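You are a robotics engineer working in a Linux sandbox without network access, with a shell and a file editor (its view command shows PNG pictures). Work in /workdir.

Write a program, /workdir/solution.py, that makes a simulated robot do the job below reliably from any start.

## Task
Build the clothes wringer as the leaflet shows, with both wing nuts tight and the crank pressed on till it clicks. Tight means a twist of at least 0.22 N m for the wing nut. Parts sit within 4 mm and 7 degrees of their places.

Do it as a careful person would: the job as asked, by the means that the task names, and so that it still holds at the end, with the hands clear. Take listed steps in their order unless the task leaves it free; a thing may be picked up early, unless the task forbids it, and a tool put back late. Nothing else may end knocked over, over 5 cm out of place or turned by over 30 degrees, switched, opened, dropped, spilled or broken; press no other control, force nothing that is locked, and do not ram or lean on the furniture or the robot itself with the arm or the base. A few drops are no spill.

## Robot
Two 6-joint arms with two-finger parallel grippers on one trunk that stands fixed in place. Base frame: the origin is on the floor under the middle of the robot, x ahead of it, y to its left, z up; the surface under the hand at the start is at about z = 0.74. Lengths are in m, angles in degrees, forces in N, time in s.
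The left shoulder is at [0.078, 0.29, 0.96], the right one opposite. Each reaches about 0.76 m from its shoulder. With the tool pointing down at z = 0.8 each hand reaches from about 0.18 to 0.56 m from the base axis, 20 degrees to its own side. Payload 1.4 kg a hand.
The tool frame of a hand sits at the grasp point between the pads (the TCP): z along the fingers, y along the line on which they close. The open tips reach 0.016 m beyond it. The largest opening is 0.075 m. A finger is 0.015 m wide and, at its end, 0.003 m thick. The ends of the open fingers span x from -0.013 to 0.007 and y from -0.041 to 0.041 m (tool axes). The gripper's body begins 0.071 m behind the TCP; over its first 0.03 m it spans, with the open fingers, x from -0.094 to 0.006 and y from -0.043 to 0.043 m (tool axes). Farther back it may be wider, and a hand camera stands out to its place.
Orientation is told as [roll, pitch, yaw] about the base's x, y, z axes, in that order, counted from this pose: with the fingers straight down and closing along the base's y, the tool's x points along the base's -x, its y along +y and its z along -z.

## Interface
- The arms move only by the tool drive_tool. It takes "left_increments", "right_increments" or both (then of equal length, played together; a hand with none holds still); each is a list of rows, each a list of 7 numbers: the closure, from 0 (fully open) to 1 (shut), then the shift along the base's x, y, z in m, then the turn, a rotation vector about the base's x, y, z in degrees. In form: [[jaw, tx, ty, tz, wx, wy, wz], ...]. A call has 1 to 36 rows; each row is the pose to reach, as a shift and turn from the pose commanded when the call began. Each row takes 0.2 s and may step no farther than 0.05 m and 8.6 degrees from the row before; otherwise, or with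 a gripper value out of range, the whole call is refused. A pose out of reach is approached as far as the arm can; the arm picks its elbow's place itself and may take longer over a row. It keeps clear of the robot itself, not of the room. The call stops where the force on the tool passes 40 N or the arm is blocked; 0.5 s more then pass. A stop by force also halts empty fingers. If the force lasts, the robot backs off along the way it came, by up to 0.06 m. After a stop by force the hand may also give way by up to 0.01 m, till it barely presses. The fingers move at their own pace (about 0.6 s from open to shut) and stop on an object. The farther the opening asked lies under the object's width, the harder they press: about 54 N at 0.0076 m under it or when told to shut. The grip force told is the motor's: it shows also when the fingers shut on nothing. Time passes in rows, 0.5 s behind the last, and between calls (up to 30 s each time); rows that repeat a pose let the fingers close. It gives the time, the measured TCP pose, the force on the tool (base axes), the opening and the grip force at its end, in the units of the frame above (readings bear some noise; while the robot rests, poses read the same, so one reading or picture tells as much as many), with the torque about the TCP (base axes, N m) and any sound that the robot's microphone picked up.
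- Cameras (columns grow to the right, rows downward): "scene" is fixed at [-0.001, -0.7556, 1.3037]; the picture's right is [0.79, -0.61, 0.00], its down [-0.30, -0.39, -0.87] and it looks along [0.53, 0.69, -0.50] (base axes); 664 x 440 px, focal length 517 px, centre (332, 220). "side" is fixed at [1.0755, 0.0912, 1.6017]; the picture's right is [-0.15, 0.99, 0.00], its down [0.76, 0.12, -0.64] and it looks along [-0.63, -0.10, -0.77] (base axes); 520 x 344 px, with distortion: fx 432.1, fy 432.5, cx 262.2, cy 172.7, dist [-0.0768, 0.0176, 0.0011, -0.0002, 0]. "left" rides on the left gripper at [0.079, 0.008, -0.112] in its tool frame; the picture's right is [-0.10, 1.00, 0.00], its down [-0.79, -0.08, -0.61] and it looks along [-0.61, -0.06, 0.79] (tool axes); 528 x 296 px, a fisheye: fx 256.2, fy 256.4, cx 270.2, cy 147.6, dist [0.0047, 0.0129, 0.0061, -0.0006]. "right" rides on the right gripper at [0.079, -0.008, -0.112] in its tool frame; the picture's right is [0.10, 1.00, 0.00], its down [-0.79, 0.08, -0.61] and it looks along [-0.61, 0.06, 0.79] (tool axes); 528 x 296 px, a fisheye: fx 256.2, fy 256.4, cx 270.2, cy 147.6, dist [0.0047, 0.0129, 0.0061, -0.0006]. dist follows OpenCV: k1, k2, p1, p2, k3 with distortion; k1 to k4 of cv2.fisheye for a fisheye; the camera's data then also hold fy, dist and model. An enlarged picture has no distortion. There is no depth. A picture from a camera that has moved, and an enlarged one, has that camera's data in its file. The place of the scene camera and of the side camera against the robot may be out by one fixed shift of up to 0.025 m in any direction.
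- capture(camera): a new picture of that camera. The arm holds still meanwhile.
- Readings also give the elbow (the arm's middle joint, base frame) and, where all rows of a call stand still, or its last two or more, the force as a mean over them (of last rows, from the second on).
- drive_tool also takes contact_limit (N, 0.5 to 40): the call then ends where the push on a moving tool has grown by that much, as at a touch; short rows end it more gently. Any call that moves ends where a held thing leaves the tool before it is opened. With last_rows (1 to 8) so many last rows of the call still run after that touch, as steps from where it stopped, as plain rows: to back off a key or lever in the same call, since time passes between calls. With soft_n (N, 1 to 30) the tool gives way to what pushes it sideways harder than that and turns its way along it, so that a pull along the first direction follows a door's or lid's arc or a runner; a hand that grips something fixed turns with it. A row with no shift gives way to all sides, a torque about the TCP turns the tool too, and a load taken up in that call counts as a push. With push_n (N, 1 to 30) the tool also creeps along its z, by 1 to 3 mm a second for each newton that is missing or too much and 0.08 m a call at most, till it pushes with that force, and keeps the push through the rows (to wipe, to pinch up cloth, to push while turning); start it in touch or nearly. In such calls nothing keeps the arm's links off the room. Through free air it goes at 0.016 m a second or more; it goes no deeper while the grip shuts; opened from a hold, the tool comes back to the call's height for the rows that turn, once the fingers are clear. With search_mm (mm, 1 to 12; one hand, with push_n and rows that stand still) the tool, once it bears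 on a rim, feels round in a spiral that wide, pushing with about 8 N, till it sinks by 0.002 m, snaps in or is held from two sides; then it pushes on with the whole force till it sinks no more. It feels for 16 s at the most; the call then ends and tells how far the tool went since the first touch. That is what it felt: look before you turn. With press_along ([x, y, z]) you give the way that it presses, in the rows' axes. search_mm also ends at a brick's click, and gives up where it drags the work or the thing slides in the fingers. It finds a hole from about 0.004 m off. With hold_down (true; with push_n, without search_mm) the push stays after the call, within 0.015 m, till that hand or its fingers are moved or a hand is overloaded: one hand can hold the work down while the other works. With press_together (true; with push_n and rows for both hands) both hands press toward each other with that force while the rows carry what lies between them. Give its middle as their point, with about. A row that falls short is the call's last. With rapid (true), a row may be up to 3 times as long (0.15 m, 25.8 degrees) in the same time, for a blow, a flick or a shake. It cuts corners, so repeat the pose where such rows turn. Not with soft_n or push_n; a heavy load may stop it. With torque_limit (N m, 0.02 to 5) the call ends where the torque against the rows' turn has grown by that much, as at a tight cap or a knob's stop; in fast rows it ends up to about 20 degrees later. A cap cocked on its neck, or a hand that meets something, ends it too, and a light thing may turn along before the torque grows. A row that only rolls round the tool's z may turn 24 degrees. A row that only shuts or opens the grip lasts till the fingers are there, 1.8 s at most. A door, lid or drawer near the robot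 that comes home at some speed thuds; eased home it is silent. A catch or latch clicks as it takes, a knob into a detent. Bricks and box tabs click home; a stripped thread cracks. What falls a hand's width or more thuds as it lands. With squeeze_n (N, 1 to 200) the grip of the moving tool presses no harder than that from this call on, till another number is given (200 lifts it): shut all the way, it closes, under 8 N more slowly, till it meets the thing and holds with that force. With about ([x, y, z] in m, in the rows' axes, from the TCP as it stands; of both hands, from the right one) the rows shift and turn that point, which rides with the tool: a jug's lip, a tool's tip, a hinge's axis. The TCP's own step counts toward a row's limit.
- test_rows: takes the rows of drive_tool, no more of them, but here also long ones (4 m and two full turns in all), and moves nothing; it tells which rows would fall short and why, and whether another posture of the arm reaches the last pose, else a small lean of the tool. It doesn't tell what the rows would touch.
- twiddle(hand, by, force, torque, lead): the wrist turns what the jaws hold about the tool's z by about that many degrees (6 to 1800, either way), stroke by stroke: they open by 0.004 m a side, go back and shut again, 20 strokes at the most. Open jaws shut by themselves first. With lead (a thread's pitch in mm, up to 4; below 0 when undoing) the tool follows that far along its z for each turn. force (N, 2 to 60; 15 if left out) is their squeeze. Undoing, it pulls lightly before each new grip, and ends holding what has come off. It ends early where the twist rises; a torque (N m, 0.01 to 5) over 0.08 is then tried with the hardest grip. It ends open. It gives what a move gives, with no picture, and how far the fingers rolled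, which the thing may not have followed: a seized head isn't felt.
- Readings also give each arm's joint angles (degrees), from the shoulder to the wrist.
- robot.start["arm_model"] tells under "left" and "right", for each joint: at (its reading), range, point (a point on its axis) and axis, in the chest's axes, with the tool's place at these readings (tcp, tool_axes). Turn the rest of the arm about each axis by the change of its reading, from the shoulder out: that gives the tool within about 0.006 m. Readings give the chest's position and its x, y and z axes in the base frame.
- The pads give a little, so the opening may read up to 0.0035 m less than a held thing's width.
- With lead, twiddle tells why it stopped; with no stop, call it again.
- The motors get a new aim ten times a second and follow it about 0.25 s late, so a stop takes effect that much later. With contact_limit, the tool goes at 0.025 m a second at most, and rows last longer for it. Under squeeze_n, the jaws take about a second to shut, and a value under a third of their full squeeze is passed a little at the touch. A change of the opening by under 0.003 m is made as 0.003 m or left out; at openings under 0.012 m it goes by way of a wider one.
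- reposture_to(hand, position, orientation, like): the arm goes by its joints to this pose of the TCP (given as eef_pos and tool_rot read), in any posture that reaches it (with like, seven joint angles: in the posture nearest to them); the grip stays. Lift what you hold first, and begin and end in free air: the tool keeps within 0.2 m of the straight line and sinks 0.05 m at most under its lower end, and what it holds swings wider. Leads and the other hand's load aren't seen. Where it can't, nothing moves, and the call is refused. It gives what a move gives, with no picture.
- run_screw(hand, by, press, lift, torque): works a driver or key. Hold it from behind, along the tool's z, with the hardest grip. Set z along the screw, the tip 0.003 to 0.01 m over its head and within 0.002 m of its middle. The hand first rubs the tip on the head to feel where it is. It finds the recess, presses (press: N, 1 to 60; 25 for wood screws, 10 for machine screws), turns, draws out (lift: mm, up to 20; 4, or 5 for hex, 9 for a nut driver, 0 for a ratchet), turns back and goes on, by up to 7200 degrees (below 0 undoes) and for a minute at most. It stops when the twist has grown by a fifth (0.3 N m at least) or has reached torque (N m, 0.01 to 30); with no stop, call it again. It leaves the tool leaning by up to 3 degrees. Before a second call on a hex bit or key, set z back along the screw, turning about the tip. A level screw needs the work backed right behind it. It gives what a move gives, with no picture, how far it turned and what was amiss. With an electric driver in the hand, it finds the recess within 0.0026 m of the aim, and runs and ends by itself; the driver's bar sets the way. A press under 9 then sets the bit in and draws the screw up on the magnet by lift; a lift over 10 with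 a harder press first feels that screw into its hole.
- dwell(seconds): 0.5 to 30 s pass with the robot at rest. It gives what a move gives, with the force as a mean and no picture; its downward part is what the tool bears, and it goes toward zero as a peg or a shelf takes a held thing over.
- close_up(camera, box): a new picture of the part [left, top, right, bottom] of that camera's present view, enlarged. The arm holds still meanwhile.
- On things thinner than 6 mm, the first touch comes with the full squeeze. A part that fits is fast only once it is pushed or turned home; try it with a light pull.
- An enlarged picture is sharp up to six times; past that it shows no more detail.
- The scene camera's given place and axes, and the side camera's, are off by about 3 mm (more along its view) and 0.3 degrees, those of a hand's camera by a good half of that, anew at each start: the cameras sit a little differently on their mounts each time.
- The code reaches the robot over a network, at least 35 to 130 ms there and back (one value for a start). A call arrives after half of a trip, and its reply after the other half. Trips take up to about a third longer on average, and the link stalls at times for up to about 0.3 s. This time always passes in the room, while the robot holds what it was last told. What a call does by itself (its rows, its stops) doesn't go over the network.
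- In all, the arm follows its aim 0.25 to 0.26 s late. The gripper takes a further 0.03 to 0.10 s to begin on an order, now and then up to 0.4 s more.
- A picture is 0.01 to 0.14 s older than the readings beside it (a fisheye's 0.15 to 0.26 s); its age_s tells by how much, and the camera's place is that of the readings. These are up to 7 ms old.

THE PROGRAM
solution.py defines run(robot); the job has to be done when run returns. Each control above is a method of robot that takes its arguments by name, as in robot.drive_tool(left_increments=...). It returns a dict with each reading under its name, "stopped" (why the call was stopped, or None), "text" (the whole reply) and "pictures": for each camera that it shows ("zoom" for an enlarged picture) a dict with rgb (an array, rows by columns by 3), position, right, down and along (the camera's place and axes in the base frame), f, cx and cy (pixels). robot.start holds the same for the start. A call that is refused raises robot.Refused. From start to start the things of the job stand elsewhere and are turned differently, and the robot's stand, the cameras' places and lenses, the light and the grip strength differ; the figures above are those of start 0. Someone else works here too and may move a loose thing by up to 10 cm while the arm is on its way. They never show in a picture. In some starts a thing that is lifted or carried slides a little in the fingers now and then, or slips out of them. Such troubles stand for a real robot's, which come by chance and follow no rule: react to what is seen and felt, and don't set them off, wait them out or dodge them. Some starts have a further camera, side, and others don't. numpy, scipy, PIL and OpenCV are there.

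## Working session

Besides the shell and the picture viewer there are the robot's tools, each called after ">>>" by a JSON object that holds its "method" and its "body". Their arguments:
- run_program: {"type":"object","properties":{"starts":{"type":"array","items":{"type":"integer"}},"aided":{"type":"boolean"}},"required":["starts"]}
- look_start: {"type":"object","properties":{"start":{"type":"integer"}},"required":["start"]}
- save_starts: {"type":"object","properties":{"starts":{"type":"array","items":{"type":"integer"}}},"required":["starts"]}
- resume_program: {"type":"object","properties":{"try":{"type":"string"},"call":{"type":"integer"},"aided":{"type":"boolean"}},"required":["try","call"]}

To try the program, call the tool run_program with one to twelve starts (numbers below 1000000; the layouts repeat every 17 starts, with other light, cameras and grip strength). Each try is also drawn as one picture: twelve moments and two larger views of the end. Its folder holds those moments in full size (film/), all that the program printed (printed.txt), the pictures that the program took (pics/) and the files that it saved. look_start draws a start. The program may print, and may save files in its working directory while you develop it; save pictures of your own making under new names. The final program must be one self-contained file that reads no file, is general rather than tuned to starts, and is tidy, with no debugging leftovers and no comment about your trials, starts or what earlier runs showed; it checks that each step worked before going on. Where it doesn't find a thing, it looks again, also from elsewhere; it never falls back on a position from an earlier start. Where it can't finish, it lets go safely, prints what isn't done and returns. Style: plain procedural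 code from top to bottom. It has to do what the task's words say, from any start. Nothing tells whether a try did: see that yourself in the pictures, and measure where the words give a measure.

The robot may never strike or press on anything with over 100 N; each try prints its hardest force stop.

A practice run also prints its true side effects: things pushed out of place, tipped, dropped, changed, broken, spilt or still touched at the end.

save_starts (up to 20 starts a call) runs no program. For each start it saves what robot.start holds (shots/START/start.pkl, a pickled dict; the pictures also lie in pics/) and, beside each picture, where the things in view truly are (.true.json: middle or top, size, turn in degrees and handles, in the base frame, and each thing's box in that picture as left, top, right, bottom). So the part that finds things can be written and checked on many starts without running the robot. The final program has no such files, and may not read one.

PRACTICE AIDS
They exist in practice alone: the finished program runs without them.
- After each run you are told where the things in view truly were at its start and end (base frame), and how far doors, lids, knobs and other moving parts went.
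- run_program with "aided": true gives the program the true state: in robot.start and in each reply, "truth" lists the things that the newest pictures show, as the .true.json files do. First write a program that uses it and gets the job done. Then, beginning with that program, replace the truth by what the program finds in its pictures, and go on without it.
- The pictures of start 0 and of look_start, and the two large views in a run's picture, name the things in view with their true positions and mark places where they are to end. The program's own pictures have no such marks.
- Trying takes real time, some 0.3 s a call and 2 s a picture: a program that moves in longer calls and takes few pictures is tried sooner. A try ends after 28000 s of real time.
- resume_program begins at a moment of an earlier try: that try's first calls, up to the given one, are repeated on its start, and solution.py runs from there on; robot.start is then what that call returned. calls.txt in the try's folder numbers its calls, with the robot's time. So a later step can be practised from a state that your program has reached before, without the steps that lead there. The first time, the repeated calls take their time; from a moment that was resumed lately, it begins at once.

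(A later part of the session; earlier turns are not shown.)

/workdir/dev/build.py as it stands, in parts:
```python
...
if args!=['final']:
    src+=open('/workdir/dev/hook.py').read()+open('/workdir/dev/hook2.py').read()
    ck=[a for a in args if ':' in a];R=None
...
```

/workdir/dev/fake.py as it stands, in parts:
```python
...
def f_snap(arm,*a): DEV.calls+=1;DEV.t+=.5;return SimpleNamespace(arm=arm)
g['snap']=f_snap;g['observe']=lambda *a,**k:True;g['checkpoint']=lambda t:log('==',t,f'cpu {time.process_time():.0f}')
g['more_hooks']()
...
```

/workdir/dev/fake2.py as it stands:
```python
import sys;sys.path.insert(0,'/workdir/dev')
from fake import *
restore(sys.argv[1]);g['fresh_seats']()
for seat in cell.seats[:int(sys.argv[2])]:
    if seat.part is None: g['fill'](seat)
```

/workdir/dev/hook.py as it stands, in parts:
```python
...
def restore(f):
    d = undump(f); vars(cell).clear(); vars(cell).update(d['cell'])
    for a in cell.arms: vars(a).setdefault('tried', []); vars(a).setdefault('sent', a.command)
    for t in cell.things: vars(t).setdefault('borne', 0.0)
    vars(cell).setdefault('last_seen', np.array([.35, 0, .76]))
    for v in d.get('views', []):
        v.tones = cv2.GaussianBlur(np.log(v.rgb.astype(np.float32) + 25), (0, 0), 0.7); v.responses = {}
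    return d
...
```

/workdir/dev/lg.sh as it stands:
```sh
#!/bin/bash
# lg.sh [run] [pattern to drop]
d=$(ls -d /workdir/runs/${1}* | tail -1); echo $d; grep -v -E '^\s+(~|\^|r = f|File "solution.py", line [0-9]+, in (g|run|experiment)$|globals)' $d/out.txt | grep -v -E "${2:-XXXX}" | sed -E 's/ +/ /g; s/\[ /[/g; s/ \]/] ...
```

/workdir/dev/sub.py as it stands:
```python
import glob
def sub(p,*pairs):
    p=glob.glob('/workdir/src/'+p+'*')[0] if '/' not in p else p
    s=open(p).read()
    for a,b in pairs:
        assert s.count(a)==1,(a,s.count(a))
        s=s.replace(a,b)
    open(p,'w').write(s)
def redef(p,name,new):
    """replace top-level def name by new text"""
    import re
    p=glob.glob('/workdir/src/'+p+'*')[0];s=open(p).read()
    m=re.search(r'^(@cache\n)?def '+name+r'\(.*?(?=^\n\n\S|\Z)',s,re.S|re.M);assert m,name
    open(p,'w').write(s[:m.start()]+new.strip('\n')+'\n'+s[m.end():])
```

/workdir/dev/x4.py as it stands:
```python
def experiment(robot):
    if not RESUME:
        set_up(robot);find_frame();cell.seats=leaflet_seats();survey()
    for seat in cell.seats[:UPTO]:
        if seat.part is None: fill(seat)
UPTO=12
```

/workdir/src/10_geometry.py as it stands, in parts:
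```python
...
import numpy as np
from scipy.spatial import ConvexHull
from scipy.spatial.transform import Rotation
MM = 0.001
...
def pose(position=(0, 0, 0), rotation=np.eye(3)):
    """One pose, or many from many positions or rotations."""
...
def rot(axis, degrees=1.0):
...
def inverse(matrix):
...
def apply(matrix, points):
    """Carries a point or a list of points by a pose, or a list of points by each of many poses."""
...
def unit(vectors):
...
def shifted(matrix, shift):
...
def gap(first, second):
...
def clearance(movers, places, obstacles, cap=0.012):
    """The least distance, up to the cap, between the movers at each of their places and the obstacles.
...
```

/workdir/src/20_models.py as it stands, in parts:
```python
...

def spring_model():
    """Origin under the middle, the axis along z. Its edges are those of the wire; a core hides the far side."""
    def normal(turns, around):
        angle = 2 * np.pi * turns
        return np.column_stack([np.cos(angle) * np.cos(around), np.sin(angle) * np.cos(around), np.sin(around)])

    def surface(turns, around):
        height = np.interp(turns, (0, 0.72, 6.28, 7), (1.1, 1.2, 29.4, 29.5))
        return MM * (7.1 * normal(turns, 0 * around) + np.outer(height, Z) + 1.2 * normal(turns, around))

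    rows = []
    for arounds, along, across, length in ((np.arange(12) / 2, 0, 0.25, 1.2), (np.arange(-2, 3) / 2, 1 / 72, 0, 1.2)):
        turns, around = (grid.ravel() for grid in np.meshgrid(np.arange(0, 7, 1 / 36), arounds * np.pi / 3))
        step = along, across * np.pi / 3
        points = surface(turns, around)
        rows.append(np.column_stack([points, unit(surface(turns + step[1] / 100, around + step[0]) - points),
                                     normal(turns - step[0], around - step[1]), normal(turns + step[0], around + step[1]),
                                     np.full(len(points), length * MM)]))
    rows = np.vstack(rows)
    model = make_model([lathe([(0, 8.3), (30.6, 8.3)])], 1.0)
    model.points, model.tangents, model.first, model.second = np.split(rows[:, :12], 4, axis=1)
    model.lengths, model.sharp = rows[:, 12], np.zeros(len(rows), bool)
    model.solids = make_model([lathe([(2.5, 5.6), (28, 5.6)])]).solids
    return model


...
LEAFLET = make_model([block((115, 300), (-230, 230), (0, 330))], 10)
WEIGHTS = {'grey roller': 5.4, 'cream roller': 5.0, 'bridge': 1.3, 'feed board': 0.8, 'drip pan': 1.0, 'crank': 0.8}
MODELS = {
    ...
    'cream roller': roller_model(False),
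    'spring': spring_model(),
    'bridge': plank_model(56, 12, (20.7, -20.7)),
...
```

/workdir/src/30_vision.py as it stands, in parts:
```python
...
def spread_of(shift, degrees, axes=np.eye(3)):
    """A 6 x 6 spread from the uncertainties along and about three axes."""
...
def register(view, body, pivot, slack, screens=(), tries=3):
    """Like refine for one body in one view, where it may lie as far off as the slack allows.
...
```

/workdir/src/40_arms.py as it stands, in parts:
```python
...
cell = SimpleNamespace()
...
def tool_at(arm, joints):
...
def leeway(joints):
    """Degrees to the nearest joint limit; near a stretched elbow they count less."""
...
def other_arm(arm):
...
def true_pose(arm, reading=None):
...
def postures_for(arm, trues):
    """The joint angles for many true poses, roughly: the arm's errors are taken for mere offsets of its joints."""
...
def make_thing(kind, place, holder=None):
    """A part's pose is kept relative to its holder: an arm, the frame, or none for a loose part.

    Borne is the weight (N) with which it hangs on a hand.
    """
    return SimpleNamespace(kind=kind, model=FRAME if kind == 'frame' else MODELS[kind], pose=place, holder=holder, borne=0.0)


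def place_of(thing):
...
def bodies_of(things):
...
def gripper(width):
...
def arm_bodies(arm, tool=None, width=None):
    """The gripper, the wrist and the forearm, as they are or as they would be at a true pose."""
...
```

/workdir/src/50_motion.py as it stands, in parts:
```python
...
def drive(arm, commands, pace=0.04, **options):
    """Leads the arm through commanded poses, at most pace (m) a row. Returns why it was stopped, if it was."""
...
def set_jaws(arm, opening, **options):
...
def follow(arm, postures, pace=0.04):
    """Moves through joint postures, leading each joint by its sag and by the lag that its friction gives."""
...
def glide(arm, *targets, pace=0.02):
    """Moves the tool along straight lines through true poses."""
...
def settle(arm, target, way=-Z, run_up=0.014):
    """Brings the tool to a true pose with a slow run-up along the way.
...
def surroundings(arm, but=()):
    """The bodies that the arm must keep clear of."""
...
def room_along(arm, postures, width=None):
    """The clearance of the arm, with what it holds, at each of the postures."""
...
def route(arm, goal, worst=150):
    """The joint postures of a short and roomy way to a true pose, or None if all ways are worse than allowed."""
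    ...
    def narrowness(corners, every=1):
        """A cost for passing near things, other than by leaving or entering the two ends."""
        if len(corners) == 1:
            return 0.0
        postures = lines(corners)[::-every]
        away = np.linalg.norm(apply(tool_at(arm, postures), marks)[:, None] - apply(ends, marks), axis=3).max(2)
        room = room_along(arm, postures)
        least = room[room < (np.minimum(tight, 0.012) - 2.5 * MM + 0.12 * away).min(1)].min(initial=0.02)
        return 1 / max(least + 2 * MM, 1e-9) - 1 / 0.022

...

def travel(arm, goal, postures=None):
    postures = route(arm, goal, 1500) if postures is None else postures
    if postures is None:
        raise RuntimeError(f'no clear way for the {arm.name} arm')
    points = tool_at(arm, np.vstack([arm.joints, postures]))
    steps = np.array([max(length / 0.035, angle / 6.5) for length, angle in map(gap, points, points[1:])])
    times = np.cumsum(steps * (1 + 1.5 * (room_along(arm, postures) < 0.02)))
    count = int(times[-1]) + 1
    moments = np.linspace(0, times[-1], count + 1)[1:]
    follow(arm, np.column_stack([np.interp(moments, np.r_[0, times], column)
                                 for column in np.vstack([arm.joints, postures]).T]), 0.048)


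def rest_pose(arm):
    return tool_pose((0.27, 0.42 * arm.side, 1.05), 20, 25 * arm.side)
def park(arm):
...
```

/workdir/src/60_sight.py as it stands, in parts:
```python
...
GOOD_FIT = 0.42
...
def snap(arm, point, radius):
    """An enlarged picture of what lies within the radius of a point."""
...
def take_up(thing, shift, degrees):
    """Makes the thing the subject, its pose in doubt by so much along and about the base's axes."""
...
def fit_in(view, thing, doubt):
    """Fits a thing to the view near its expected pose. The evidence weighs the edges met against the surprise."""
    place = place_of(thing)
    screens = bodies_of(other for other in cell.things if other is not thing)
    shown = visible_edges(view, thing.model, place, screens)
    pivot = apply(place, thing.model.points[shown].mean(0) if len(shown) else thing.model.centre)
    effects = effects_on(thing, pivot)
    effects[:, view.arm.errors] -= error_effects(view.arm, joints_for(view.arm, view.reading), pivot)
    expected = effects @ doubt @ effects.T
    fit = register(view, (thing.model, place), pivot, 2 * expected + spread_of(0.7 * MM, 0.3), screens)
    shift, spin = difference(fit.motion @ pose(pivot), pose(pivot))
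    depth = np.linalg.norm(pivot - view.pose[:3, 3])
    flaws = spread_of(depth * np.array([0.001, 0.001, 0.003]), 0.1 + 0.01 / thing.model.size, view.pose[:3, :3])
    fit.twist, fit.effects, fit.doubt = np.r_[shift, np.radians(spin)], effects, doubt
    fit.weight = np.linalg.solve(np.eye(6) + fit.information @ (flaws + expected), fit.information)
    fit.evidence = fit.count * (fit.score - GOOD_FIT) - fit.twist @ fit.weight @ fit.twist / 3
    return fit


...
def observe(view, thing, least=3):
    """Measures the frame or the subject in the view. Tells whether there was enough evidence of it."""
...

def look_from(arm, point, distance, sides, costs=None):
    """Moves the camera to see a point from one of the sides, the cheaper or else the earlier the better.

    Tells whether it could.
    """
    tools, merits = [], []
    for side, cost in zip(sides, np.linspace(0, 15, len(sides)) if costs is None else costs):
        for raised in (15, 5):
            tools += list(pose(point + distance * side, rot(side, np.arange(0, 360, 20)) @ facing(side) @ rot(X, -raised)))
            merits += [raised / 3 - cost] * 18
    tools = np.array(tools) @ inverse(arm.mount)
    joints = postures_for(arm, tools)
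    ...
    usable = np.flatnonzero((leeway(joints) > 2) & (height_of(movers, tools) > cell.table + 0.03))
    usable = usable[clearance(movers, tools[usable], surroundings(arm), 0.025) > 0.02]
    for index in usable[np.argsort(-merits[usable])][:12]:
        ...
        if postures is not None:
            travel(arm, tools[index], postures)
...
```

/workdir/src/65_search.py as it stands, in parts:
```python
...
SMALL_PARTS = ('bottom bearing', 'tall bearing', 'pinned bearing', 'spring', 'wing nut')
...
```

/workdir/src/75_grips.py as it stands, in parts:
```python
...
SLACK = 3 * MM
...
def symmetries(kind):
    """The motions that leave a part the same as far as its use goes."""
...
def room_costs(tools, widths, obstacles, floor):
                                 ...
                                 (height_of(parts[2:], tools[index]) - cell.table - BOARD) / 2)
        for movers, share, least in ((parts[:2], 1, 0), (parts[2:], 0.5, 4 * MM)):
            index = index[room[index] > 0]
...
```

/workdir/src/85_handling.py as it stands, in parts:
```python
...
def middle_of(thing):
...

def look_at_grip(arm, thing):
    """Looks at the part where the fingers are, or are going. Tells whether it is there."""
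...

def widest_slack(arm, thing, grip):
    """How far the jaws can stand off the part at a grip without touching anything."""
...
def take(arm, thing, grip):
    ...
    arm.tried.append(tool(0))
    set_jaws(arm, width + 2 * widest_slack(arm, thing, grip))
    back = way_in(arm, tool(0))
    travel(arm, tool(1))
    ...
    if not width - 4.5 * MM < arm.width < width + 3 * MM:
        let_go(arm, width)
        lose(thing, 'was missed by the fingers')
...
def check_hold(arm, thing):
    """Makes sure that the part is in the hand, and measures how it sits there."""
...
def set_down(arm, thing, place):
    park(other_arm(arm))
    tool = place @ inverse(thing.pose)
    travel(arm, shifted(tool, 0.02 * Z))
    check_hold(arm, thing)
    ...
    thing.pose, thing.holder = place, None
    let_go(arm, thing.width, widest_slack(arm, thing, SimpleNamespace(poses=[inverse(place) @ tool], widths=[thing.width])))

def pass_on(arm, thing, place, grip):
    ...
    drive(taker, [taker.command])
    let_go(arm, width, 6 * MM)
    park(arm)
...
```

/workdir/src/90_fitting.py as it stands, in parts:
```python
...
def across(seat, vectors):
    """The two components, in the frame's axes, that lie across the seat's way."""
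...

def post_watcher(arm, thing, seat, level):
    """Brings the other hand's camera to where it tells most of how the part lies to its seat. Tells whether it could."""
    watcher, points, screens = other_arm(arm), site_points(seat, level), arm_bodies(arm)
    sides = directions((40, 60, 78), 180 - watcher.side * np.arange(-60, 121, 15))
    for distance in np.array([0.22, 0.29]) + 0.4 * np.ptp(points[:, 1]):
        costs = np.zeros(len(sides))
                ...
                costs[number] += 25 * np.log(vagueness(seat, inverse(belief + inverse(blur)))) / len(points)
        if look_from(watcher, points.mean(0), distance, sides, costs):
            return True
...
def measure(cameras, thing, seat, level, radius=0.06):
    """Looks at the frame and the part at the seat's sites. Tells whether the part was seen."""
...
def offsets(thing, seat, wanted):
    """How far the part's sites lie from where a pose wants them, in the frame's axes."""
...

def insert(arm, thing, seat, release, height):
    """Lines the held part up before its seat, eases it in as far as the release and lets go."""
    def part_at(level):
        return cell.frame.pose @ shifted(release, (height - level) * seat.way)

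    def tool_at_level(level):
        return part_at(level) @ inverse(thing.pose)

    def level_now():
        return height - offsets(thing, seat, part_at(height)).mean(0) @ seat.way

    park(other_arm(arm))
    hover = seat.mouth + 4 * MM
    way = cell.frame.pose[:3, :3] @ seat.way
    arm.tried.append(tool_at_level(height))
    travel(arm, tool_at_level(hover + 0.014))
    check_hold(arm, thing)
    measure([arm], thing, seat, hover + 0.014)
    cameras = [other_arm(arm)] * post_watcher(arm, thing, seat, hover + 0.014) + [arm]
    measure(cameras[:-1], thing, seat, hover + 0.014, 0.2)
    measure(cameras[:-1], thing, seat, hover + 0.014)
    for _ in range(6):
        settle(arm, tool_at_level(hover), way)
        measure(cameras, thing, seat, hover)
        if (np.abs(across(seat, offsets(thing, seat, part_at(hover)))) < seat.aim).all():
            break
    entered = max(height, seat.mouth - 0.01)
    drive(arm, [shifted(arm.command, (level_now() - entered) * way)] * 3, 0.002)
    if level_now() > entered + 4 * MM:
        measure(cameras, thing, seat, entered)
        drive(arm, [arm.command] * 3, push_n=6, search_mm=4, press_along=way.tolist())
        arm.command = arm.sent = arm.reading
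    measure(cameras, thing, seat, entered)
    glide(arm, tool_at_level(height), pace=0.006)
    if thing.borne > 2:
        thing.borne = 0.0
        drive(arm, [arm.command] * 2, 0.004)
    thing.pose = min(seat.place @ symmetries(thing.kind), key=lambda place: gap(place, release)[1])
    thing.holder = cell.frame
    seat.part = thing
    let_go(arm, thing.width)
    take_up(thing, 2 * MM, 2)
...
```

View /workdir/v/s.png

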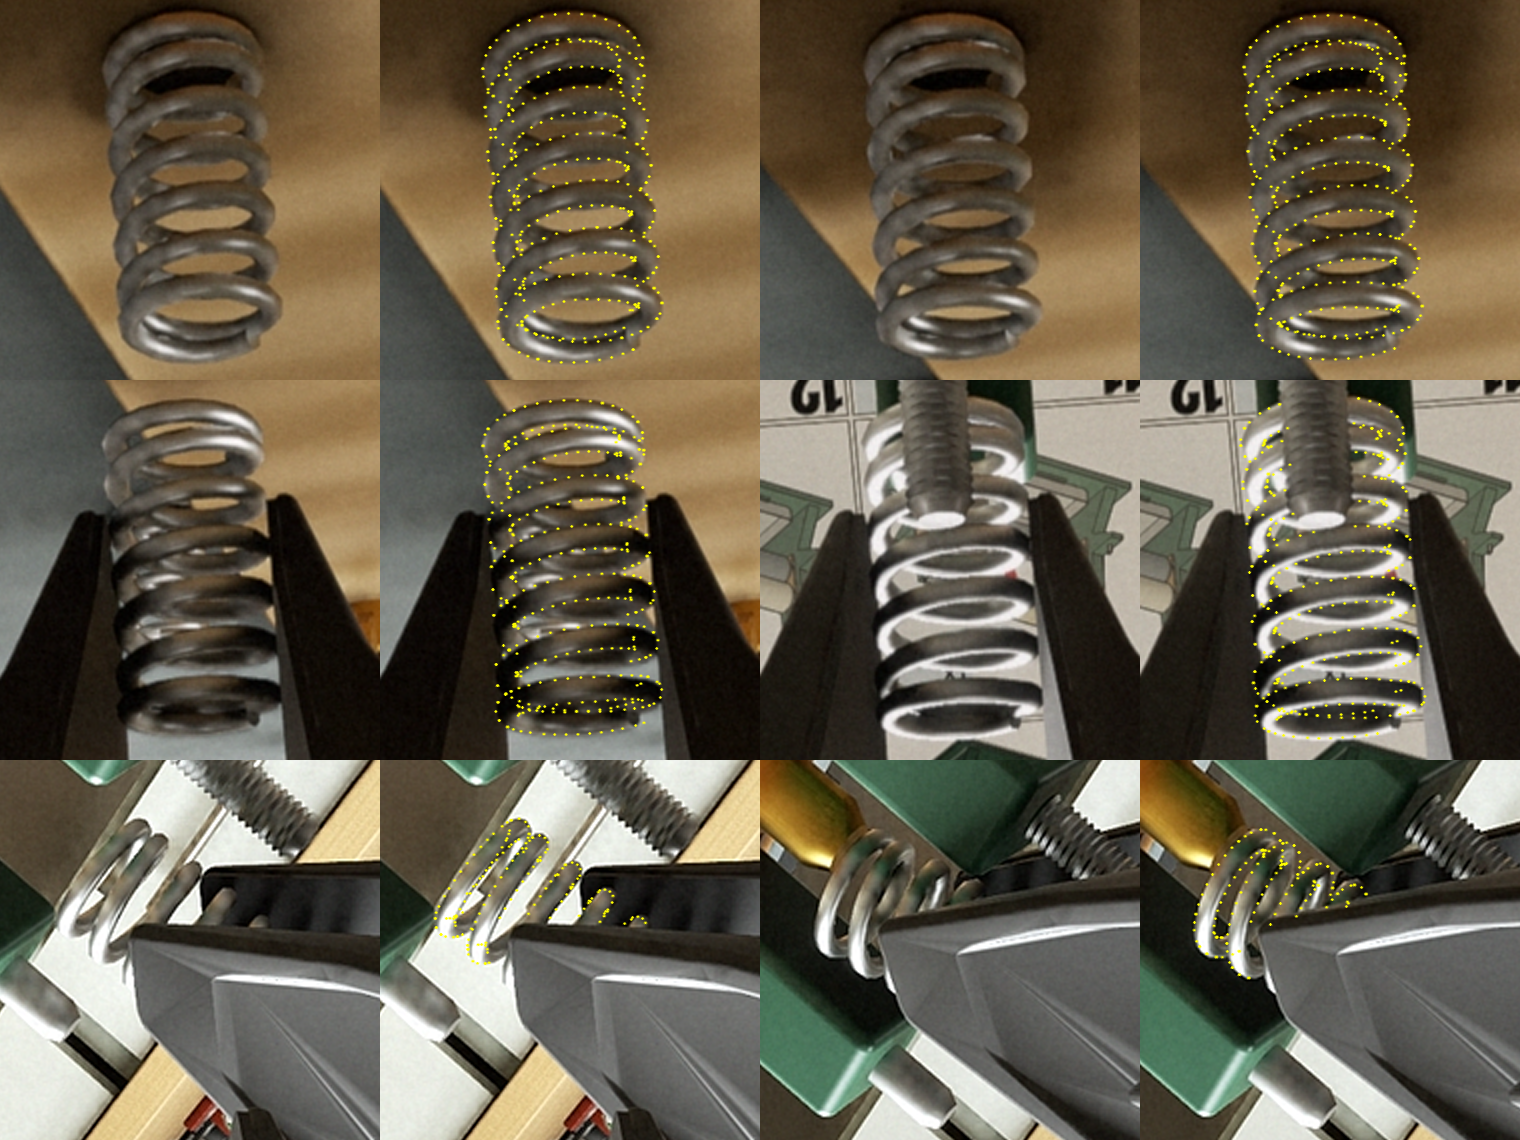

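```bash
cd /workdir; python3 - <<'E'
import sys;sys.path.insert(0,'dev')
from sub import *
sub('20',('''def spring_model():
    """Origin under the middle, the axis along z. Its edges are those of the wire; a core hides the far side."""
    def normal(turns, around):
        angle = 2 * np.pi * turns''','''def spring_model(spin):
    """Origin under the middle, the axis along z. Its edges are those of the wire; a core hides the far side."""
    def normal(turns, around):
        angle = 2 * np.pi * turns + np.radians(spin)'''),("'spring': spring_model(),","'spring': COILS[0],"),("WEIGHTS = {","COILS = [spring_model(spin) for spin in range(0, 360, 30)]\nWEIGHTS = {"))
sub('40',("holder=holder, borne=0.0)","holder=holder,\n                           borne=0.0, spins=np.zeros(len(COILS)))"))
sub('60',("fit.evidence = fit.count * (fit.score - GOOD_FIT)","fit.evidence = fit.count * (fit.score - GOOD_FIT + 0.05 * (thing.kind == 'spring'))"),
 ("def look_from(arm, point, distance, sides, costs=None):","def look_from(arm, point, distance, sides, costs=None, avoid=()):"),
 ("clearance(movers, tools[usable], surroundings(arm), 0.025)","clearance(movers, tools[usable], surroundings(arm) + list(avoid), 0.025)"))
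sub('50',("- 2.5 * MM + 0.12 * away).min(1)]","- 2.5 * MM + np.maximum(0.12 * away, 0.3 * away - 0.006)).min(1)]"))
redef('50','travel','''
def travel(arm, goal, postures=None):
    """Moves along a route, the slower the less room it has."""
    postures = route(arm, goal, 1500) if postures is None else postures
    if postures is None:
        raise RuntimeError(f'no clear way for the {arm.name} arm')
    postures = np.vstack([arm.joints, postures])
    points = tool_at(arm, postures)
    steps = np.array([max(length / 0.035, angle / 6.5) for length, angle in map(gap, points, points[1:])])
    room = minimum_filter1d(room_along(arm, postures), 4)[1:]
    times = np.r_[0, np.cumsum(steps / np.interp(room, (0.003, 0.012, 0.024), (0.16, 0.33, 1)))]
    moments = np.linspace(0, times[-1], int(times[-1]) + 2)[1:]
    follow(arm, np.column_stack([np.interp(moments, times, column) for column in postures.T]), 0.048)
''')
sub('10',("from scipy.spatial import ConvexHull","from scipy.ndimage import minimum_filter1d\nfrom scipy.spatial import ConvexHull"))
sub('75',("((parts[:2], 1, 0), (parts[2:], 0.5, 4 * MM))","((parts[:2], 1, 0), (parts[2:], 0.5, 4 * MM), (gripper(width)[:2], 1, 0))"))
redef('85','look_at_grip','''
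def find_spin(view, thing):
    """Gives a spring the coil whose spin about its axis fits its close views best."""
    screens = bodies_of(other for other in cell.things if other is not thing)
    thing.spins += [register(view, (coil, place_of(thing)), middle_of(thing), spread_of(4 * MM, 3), screens, 2).score for coil in COILS]
    thing.model = COILS[np.argmax(2 * thing.spins + np.roll(thing.spins, 1) + np.roll(thing.spins, -1))]


def look_at_grip(arm, thing):
    """Looks at the part where the fingers are, or are going. Tells whether it is there."""
    if thing.kind in SMALL_PARTS:
        view = snap(arm, middle_of(thing), 0.05)
    else:
        view = snap(arm, apply(true_pose(arm), 0.02 * Z), 0.08 if thing.kind == 'crank' else 0.2)
    if thing.kind == 'spring' and thing.holder is None:
        find_spin(view, thing)
    return observe(view, thing)
''')
redef('85','widest_slack','''
def open_jaws(arm, tool, width):
    """Opens the jaws beyond a width, as far as they would have room at a pose."""
    opening = width + 2 * SLACK + MM
    while opening < width + 0.022 and clearance(gripper(opening + 3 * MM), tool[None], surroundings(arm))[0] > 2.5 * MM:
        opening += 3 * MM
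    set_jaws(arm, opening)
''')
redef('85','let_go','''
def let_go(arm, width):
    """Opens the jaws and draws the hand back, by the roomiest of some straight ways, until it is clear."""
    open_jaws(arm, true_pose(arm), width)
    tool = true_pose(arm)
    back, options = -tool[:3, 2], []
    for way in (back, unit(Z + back), Z, unit(Z - X), unit(back - X), -X):
        run = pose(np.outer(np.arange(0.008, 0.1, 0.008), way)) @ tool
        postures = postures_for(arm, run)
        room = room_along(arm, postures) + MM * leeway(postures).clip(None, 0)
        for count in range(3, len(run) + 1):
            tightness = ((room[:count] - 5 * MM).clip(None, 0) ** 2).sum() / MM
            options.append((tightness + 8 * max(0.013 - room[count - 1], 0) + 2 * MM * count, run[count - 1]))
    glide(arm, min(options, key=lambda option: option[0])[1], pace=0.008)
''')
sub('85',("    set_jaws(arm, width + 2 * widest_slack(arm, thing, grip))\n","    open_jaws(arm, tool(0), width)\n"),
 ("let_go(arm, thing.width, widest_slack(arm, thing, SimpleNamespace(poses=[inverse(place) @ tool], widths=[thing.width])))","let_go(arm, thing.width)"),
 ("let_go(arm, width, 6 * MM)","let_go(arm, width)"),
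 ("    tool = place @ inverse(thing.pose)\n    travel(arm, shifted(tool, 0.02 * Z))","    travel(arm, shifted(place @ inverse(thing.pose), 0.02 * Z))"))
sub('90',("def post_watcher(arm, thing, seat, level):","def post_watcher(arm, thing, seat, level, last):"),
 ('''to its seat. Tells whether it could."""''','''to its seat.

    That hand keeps out of the way of the working hand, which is bound for its last pose. Tells whether it got there.
    """'''),
 ("    for distance in np.array","    avoid = [body for tool in (last, last @ pose(-0.06 * Z), shifted(last, 0.06 * Z)) for body in arm_bodies(arm, tool, 0.06)]\n    for distance in np.array"),
 ("distance, sides, costs):","distance, sides, costs, avoid):"))
redef('90','insert','''
def insert(arm, thing, seat, release, height):
    """Lines the held part up before its seat, eases it in as far as the release and lets go.

    If it lands on its guides instead, it is lifted and tried again, aimed a little aside.
    """
    def part_at(level):
        return cell.frame.pose @ shifted(release, aside + (height - level) * seat.way)

    def tool_at_level(level):
        return part_at(level) @ inverse(thing.pose)

    def level_now():
        return height - offsets(thing, seat, part_at(height)).mean(0) @ seat.way

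    park(other_arm(arm))
    aside, hover, entered = np.zeros(3), seat.mouth + 4 * MM, max(height, seat.mouth - 0.01)
    way = cell.frame.pose[:3, :3] @ seat.way
    arm.tried.append(tool_at_level(height))
    travel(arm, tool_at_level(hover + 0.014))
    check_hold(arm, thing)
    measure([arm], thing, seat, hover + 0.014)
    cameras = [other_arm(arm)] * post_watcher(arm, thing, seat, hover + 0.014, tool_at_level(height)) + [arm]
    measure(cameras[:-1], thing, seat, hover + 0.014, 0.2)
    measure(cameras[:-1], thing, seat, hover + 0.014)
    for attempt in range(5):
        for _ in range(6):
            settle(arm, tool_at_level(hover), way)
            measure(cameras, thing, seat, hover)
            if (np.abs(across(seat, offsets(thing, seat, part_at(hover)))) < seat.aim).all():
                break
        drive(arm, [shifted(arm.command, (level_now() - entered) * way)] * 3, 0.002)
        measure(cameras, thing, seat, entered)
        if level_now() < seat.mouth - 4 * MM:
            break
        miss = offsets(thing, seat, part_at(hover)).mean(0) * (1 - np.abs(seat.way))
        aside = rot(seat.way, 120) @ aside if attempt else -seat.aim.mean() * unit(miss)
        glide(arm, shifted(true_pose(arm), -0.015 * way), pace=0.005)
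        check_hold(arm, thing)
    else:
        raise RuntimeError(f'the {thing.kind} does not go in')
    aside = np.zeros(3)
    glide(arm, tool_at_level(height), pace=0.006)
    if thing.borne > 2:
        thing.borne = 0.0
        drive(arm, [arm.command] * 2, 0.004)
    thing.pose = min(seat.place @ symmetries(thing.kind), key=lambda place: gap(place, release)[1])
    thing.holder = cell.frame
    seat.part = thing
    let_go(arm, thing.width)
    take_up(thing, 2 * MM, 2)
    measure(cameras, thing, seat, 0)
''')
sub('/workdir/dev/hook.py',("vars(t).setdefault('borne', 0.0)","vars(t).setdefault('borne', 0.0); vars(t).setdefault('spins', np.zeros(12))"))
E
sed -i "s/^g\['snap'\]=f_snap;/g['find_spin']=lambda *a:None;g['snap']=f_snap;/" dev/fake.py; python3 dev/fake2.py runs/023_start0/st/ck0319.pkl 12 | grep -v -E " M |settle" | cut -c1-150; python3 dev/build.py x4.py 023:319
```

```text
[1 4s] TAKE l spring [-189.4   60.6   23.1] w17 tilt29 yaw-84 [-0.1 -0.  31.7]
[8 15s]  took 16.6  [-0.3 -0.1 -0.3] [-0.  0.  0.]
[10 17s] INSERT l spring [  0. 126. 153.] h2 tilt30 yaw3
[27 42s]  ended at [  0. 126. 153.] [  0.   0. -15.]
[27 42s] == spring cpu 17
[28 46s] TAKE r spring [-231.8  -62.3   19.4] w17 tilt32 yaw98 [-0.1  0.  31.7]
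[35 59s]  took 16.6  [-0.2 -0.  -0.2] [ 0.  0. -0.]
[37 61s] INSERT r spring [   0. -126.  153.] h2 tilt30 yaw3
[54 87s]  ended at [   0. -126.  153.] [0. 0. 0.]
[54 87s] == spring cpu 26
[55 93s] TAKE r bridge [ -27.1 -385.5   22.1] w56 tilt40 yaw-1 [ 0. 30.  9.]
[62 103s]  took 56.0  [ 0.   0.1 -0. ] [-0.  0.  0.]
[64 106s] PASS [296.3   2.1 885.5] [ 57.99 -15.54 140.  ] tilt57 yaw100
[66 110s] TAKE l bridge [-249.2  -25.   150.2] w12 tilt45 yaw-30 [-15. -40.   6.]
[73 121s]  took 12.0  [-0. -0.  0.] [0. 0. 0.]
[78 129s] INSERT l bridge [  0.   0. 185.] h1 tilt90 yaw3
[99 154s]  ended at [  0.   0. 185.] [  0.   0. 180.]
[99 154s] == bridge cpu 33
/workdir/runs/023_start0/st/ck0319.pkl
```

>>> {"method": "resume_program", "body": {"try": "023_start0", "call": 319, "aided": true}}

```text
start 0: the program ran to its end; ended at 755 s after 148 calls; force stops 0; side effects: none; picture: runs/024_start0/film.png
truly, at the start (base frame, m): wringer frame middle [0.555, 0.01, 0.843], turned -90.0 degrees; drip pan middle [0.555, -0.227, 0.759], turned 0.0 degrees; bottom bearing middle [0.428, 0.01, 0.758], turned 2.0 degrees; tall bearing middle [0.423, 0.156, 0.77], turned -90.0 degrees; pinned bearing middle [0.423, 0.098, 0.764], turned -90.0 degrees; coil spring middle [0.357, 0.084, 0.763], turned -55.0 degrees; feed board middle [0.495, 0.385, 0.761], turned 0.0 degrees; bottom bearing middle [0.334, 0.04, 0.758], turned -77.0 degrees; tall bearing middle [0.401, -0.138, 0.77], turned -56.0 degrees; pinned bearing middle [0.423, -0.078, 0.764], turned -90.0 degrees; coil spring middle [0.321, -0.039, 0.755], turned 87.0 degrees; feed board middle [0.495, -0.418, 0.761], turned 0.0 degrees; grey roller middle [0.493, 0.226, 0.77], turned -90.0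 degrees; cream roller middle [0.495, 0.306, 0.77], turned -90.0 degrees; red bridge middle [0.537, -0.35, 0.762], turned -1.0 degrees; wing nut middle [0.36, 0.151, 0.756], turned -177.0 degrees
truly, at the end (base frame, m): wringer frame middle [0.546, 0.034, 0.843], turned -87.0 degrees; drip pan middle [0.545, 0.034, 0.764], turned 93.0 degrees; bottom bearing middle [0.54, 0.159, 0.82], turned 93.0 degrees; tall bearing middle [0.539, 0.159, 0.853], turned -87.0 degrees; pinned bearing middle [0.54, 0.159, 0.891], turned -87.0 degrees; coil spring middle [0.54, 0.16, 0.909], turned 24.0 degrees; feed board middle [0.495, 0.385, 0.761], turned 0.0 degrees; bottom bearing middle [0.553, -0.091, 0.82], turned -87.0 degrees; tall bearing middle [0.552, -0.091, 0.853], turned -87.0 degrees; pinned bearing middle [0.553, -0.091, 0.891], turned -87.0 degrees; coil spring middle [0.553, -0.092, 0.909], turned -17.0 degrees; feed board middle [0.495, -0.418, 0.761], turned 0.0 degrees; grey roller middle [0.546, 0.022, 0.83], turned -177.0 degrees; cream roller middle [0.545, 0.036, 0.875], turned -177.0 degrees; red bridge middle [0.546, 0.034, 0.931], turned 93.0 degrees; wing nut middle [0.363, 0.151, 0.755], turned -177.0 degrees
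```

```bash
cd /workdir; dev/lg.sh "" " fit " | cut -c1-200
```

```text
/workdir/runs/024_start0
[320 542s] TAKE l spring [-189.4 60.6 23.1] w17 tilt29 yaw-84 [-0.1 -0. 31.7]
[328 558s] took 14.9 err[-1.9 -0.7 -1.1] [0.3 0.1 -0.3] [-0. 0.1 -0.]
[330 559s] INSERT l spring [0. 126. 153.] h2 tilt28 yaw4
[333 567s] M l L32 [-0.7 123.4 186.3] [-0.2 1.9 -0.4] v [0.8] err[-2.8 1.3 1.2] F [4. -1. 1.]
[335 574s] M r UNSEEN L32 [-0.9 123.7 186.4] [-0.2 1.9 -0.3] v [0.8] err[-2. 0.6 1.3] F [3. -2. 1.]
[336 574s] M r L32 [0.4 123.4 184.9] [-0.3 1.8 -0.3] v [0.4] err[-0.9 0.4 -0.2] F [3. -2. 1.]
[337 577s] settle l [-1.6 -1.2 -1.4] [-0. -0.2 -0.]
[339 577s] M rl L18 [-1.4 125.1 169.6] [-0.1 -0.3 -0.] v [0.4] err[-1.4 0.8 0.5] F [1. -1. 1.]
[340 581s] settle l [-1. -1.3 1.4] [-0.3 -0.1 -0.4]
[342 581s] M rl L18 [-1. 124.4 172.8] [-0.3 -0. -0.5] v [0.4] err[-0.9 1.2 -0.3] F [-1. -1. -0.]
[343 584s] settle l [0.5 1.8 -1.4] [-0. 0.2 0.3]
[345 584s] M rl L18 [1.3 127.8 170.8] [-0.1 0.2 0.4] v [0.4] err[-0.8 0.8 1.7] F [1. 0. 1.]
[346 588s] settle l [-0.4 0.2 -3.4] [-0. 0.3 -0.]
[348 588s] M rl L18 [-1.2 126.2 166.1] [-0. 0.3 -0.] v [0.4] err[-1.2 1. -0.] F [0. -1. -0.]
[349 592s] settle l [0.7 0.7 3.5] [-0. -0.4 -0.]
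[351 592s] M rl L18 [0.8 126.7 174.2] [-0.2 -0.4 -0.1] v [0.4] err[-1.4 0.6 0.] F [-1. -0. 1.]
[354 596s] M rl L4 [0.8 126.9 157.7] [-0. -0.4 0.] v [0.4] err[-1.5 0.8 -0.4] F [1. 1. 1.]
[359 600s] M rl L0 [0.2 126.8 153.5] [-0. -0.1 0.1] v [0.5] err[-1. 0.7 -0.6] F 
[359 600s] ended at [0.2 126.8 153.5] [-0.03 -0.1 -14.95]
[359 600s] == CK spring wall 378 cpu 29
[360 610s] TAKE r spring [-232. -61.3 19.4] w17 tilt32 yaw98 [-0.1 0. 31.7]
[368 624s] took 14.9 err[-1.3 -2. -0.9] [-0.1 -0. -0.4] [-0. -0. 0.]
[370 625s] INSERT r spring [0. -126. 153.] h2 tilt31 yaw3
[374 633s] M r L32 [-0.2 -125.5 182.8] [0.4 1.2 0.2] v [0.8] err[1.2 -0.4 -0.3] F [3. 2. 1.]
[376 639s] M l UNSEEN L32 [0. -125.7 182.6] [0.4 1.1 0.2] v [0.8] err[0.4 -0.6 -0.5] F [1. 1. 1.]
[377 639s] M l L32 [-0. -125.7 183.] [0.5 0.9 0.2] v [0.5] err[0.3 -0.6 -0.1] F [1. 1. 1.]
[378 643s] settle r [-1.8 0.7 -1.3] [-0.4 0.2 0.3]
[380 643s] M lr L18 [-1.5 -125.6 169.6] [-0.1 0.1 0.3] v [0.4] err[0.6 -0.5 -0.5] F [5. 2. 0.]
[381 646s] settle r [0.1 -0.4 -0.8] [0.1 0.1 -0.2]
[383 646s] M lr L18 [-0.1 -126.6 169.8] [0.2 0. -0.2] v [0.4] err[1. -0.4 -0.3] F [3. 2. 0.]
[386 650s] M lr L4 [0.3 -125.5 158.4] [0.3 -0.2 -0.1] v [0.4] err[1.3 -0.3 -0.7] F [3. 2. 1.]
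[391 656s] M lr L0 [0.2 -126. 153.4] [0.7 0.1 -0.1] v [0.6] err[0.2 0. -0.7] F 
[391 656s] ended at [0.2 -126. 153.4] [0.69 0.08 -0.1]
[391 656s] == CK spring wall 450 cpu 46
[392 663s] TAKE r bridge [-27.7 -385.1 21.9] w56 tilt40 yaw-1 [0. 30. 9.]
[400 675s] took 55.5 err[4.5 -2.2 -2.7] [0. -2.5 0.4] [-0.3 0. 0.]
[402 677s] PASS [300. -100. 883.8] [0. 0. 180.] tilt40 yaw91
[404 683s] TAKE l bridge [-252.1 -124.4 147.3] w56 tilt60 yaw-91 [0. -30. 9.]
[413 698s] took 55.5 err[-0.2 -4.8 -1.7] [-0. -0.4 -0.1] [-0.1 0. 0.]
[419 707s] INSERT l bridge [0. 0. 185.] h1 tilt60 yaw-87
[423 711s] M l L39 [-2. -1.6 228.3] [0.2 -0.7 -0.1] v [1. 1.4] err[0.1 0.2 -3.1] F [-4. -1. -3.]
[425 718s] M r L39 [-1.7 -2. 231.1] [-1. -0.8 -0.1] v [0.9 1.1] err[-0.6 0. -0.3] F [-4. -0. -1.]
[427 718s] M r L39 [-1.7 -2.1 231.8] [-1.3 -0.8 -0.1] v [0.8 0.8] err[-0.6 -0. 0.4] F [-4. -0. -1.]
[428 722s] settle l [0.1 -0.7 3.6] [-0.1 0.1 -0.1]
[432 722s] M rl L25 [3.8 -4.5 213.9] [-0.1 -0. -1.9] v [3. 1.7] err[4.3 -3.1 -0.5] F [3. -1. -0.]
[433 726s] settle l [0.1 1.7 1.1] [-0. -0.1 -0.]
[437 726s] M rl L25 [-3.5 5.4 210.9] [-0. -0.1 1.5] v [0.8 0.9] err[-0.7 0.2 -0.5] F [-1. 1. -0.]
[438 731s] settle l [1.2 0.9 -3.3] [0.2 0.2 0.]
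[442 731s] M rl L25 [0.3 0.4 205.9] [0.3 0.2 -0.5] v [1. 6.6] err[-1.7 -0.6 -0.5] F [5. -0. -1.]
[443 735s] settle l [0.6 -0.5 -1.8] [-0.2 0.1 0.1]
[447 735s] M rl L25 [1.2 -0. 208.7] [-0.2 0.1 0.6] v [0.7 1.2] err[-0.7 0.1 -0.7] F [4. 0. -0.]
[448 739s] settle l [-0.9 -1.1 1.] [0.1 0.2 -0.2]
[452 739s] M rl L25 [-1.3 -1.3 211.4] [-0.1 0.2 -0.3] v [0.7 1.1] err[-1.1 -0.3 -0.] F [4. -0. -0.]
[453 743s] settle l [-1.1 0.6 -1.5] [0. 0.2 0.1]
[457 743s] M rl L25 [-1.1 0.6 208.5] [0. 0.2 -0.] v [0.7 1.] err[-1. -0.5 0.1] F [5. 0. -0.]
[462 747s] M rl L11 [-1. -0.1 200.8] [-0.5 -0.4 -0.1] v [0.6 1.] err[-1. -0.1 0.4] F [4. -0. -1.]
[467 754s] M rl L0 [-0.5 0.6 185.6] [0.2 0.2 0.1] v [1.8 1.7] err[-0.4 0.6 0.2] F 
[467 754s] ended at [-0.5 0.6 185.6] [-0.25 0.29 -179.89]
[467 754s] == CK bridge wall 591 cpu 69
[467 754s] END wall 591 cpu 69
```

```bash
cd /workdir; wc -l src/*.py; ls dev runs
```

```text
   198 src/10_geometry.py
   150 src/20_models.py
   201 src/30_vision.py
   202 src/40_arms.py
   207 src/50_motion.py
   165 src/60_sight.py
   221 src/65_search.py
   113 src/70_survey.py
   257 src/75_grips.py
    40 src/80_seats.py
   154 src/85_handling.py
   142 src/90_fitting.py
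  2050 total
dev:
arm_err.py
arm_fit.py
armerr.pkl
build.py
cal_big.py
cal_board.py
cal_frame.py
cal_frame2.py
cal_pan.py
cal_small.py
cal_spring.py
cal_spring2.py
dims.py
dims2.py
e1.py
e2.py
e3.py
e4.py
e5.py
ex.py
fake.py
fake2.py
fing.py
fing2.py
frameP.pkl
hook.py
hook2.py
kin.py
kin_.py
lg.sh
ov.py
play.py
sheet.py
sub.py
t1.py
t10.py
t11.py
t12.py
t13.py
t14.py
t15.py
t16.py
t17.py
t18.py
t2.py
t3.py
t4.py
t5.py
t6.py
t7.py
t8.py
t9.py
tools.py
tri.py
x1.py
x2.py
x3.py
x4.py
x5.py

runs:
002_start0
003_start0
004_start0
005_start0
005_start6
006_start14
007_start1
008_start1
009_start1
010_start15
010_start2
010_start6
010_start7
010_start8
010_start9
011_start0
012_start0
013_start0
014_start0
015_start0
016_start0
017_start0
018_start0
019_start0
020_start0
021_start0
022_start0
023_start0
024_start0
```

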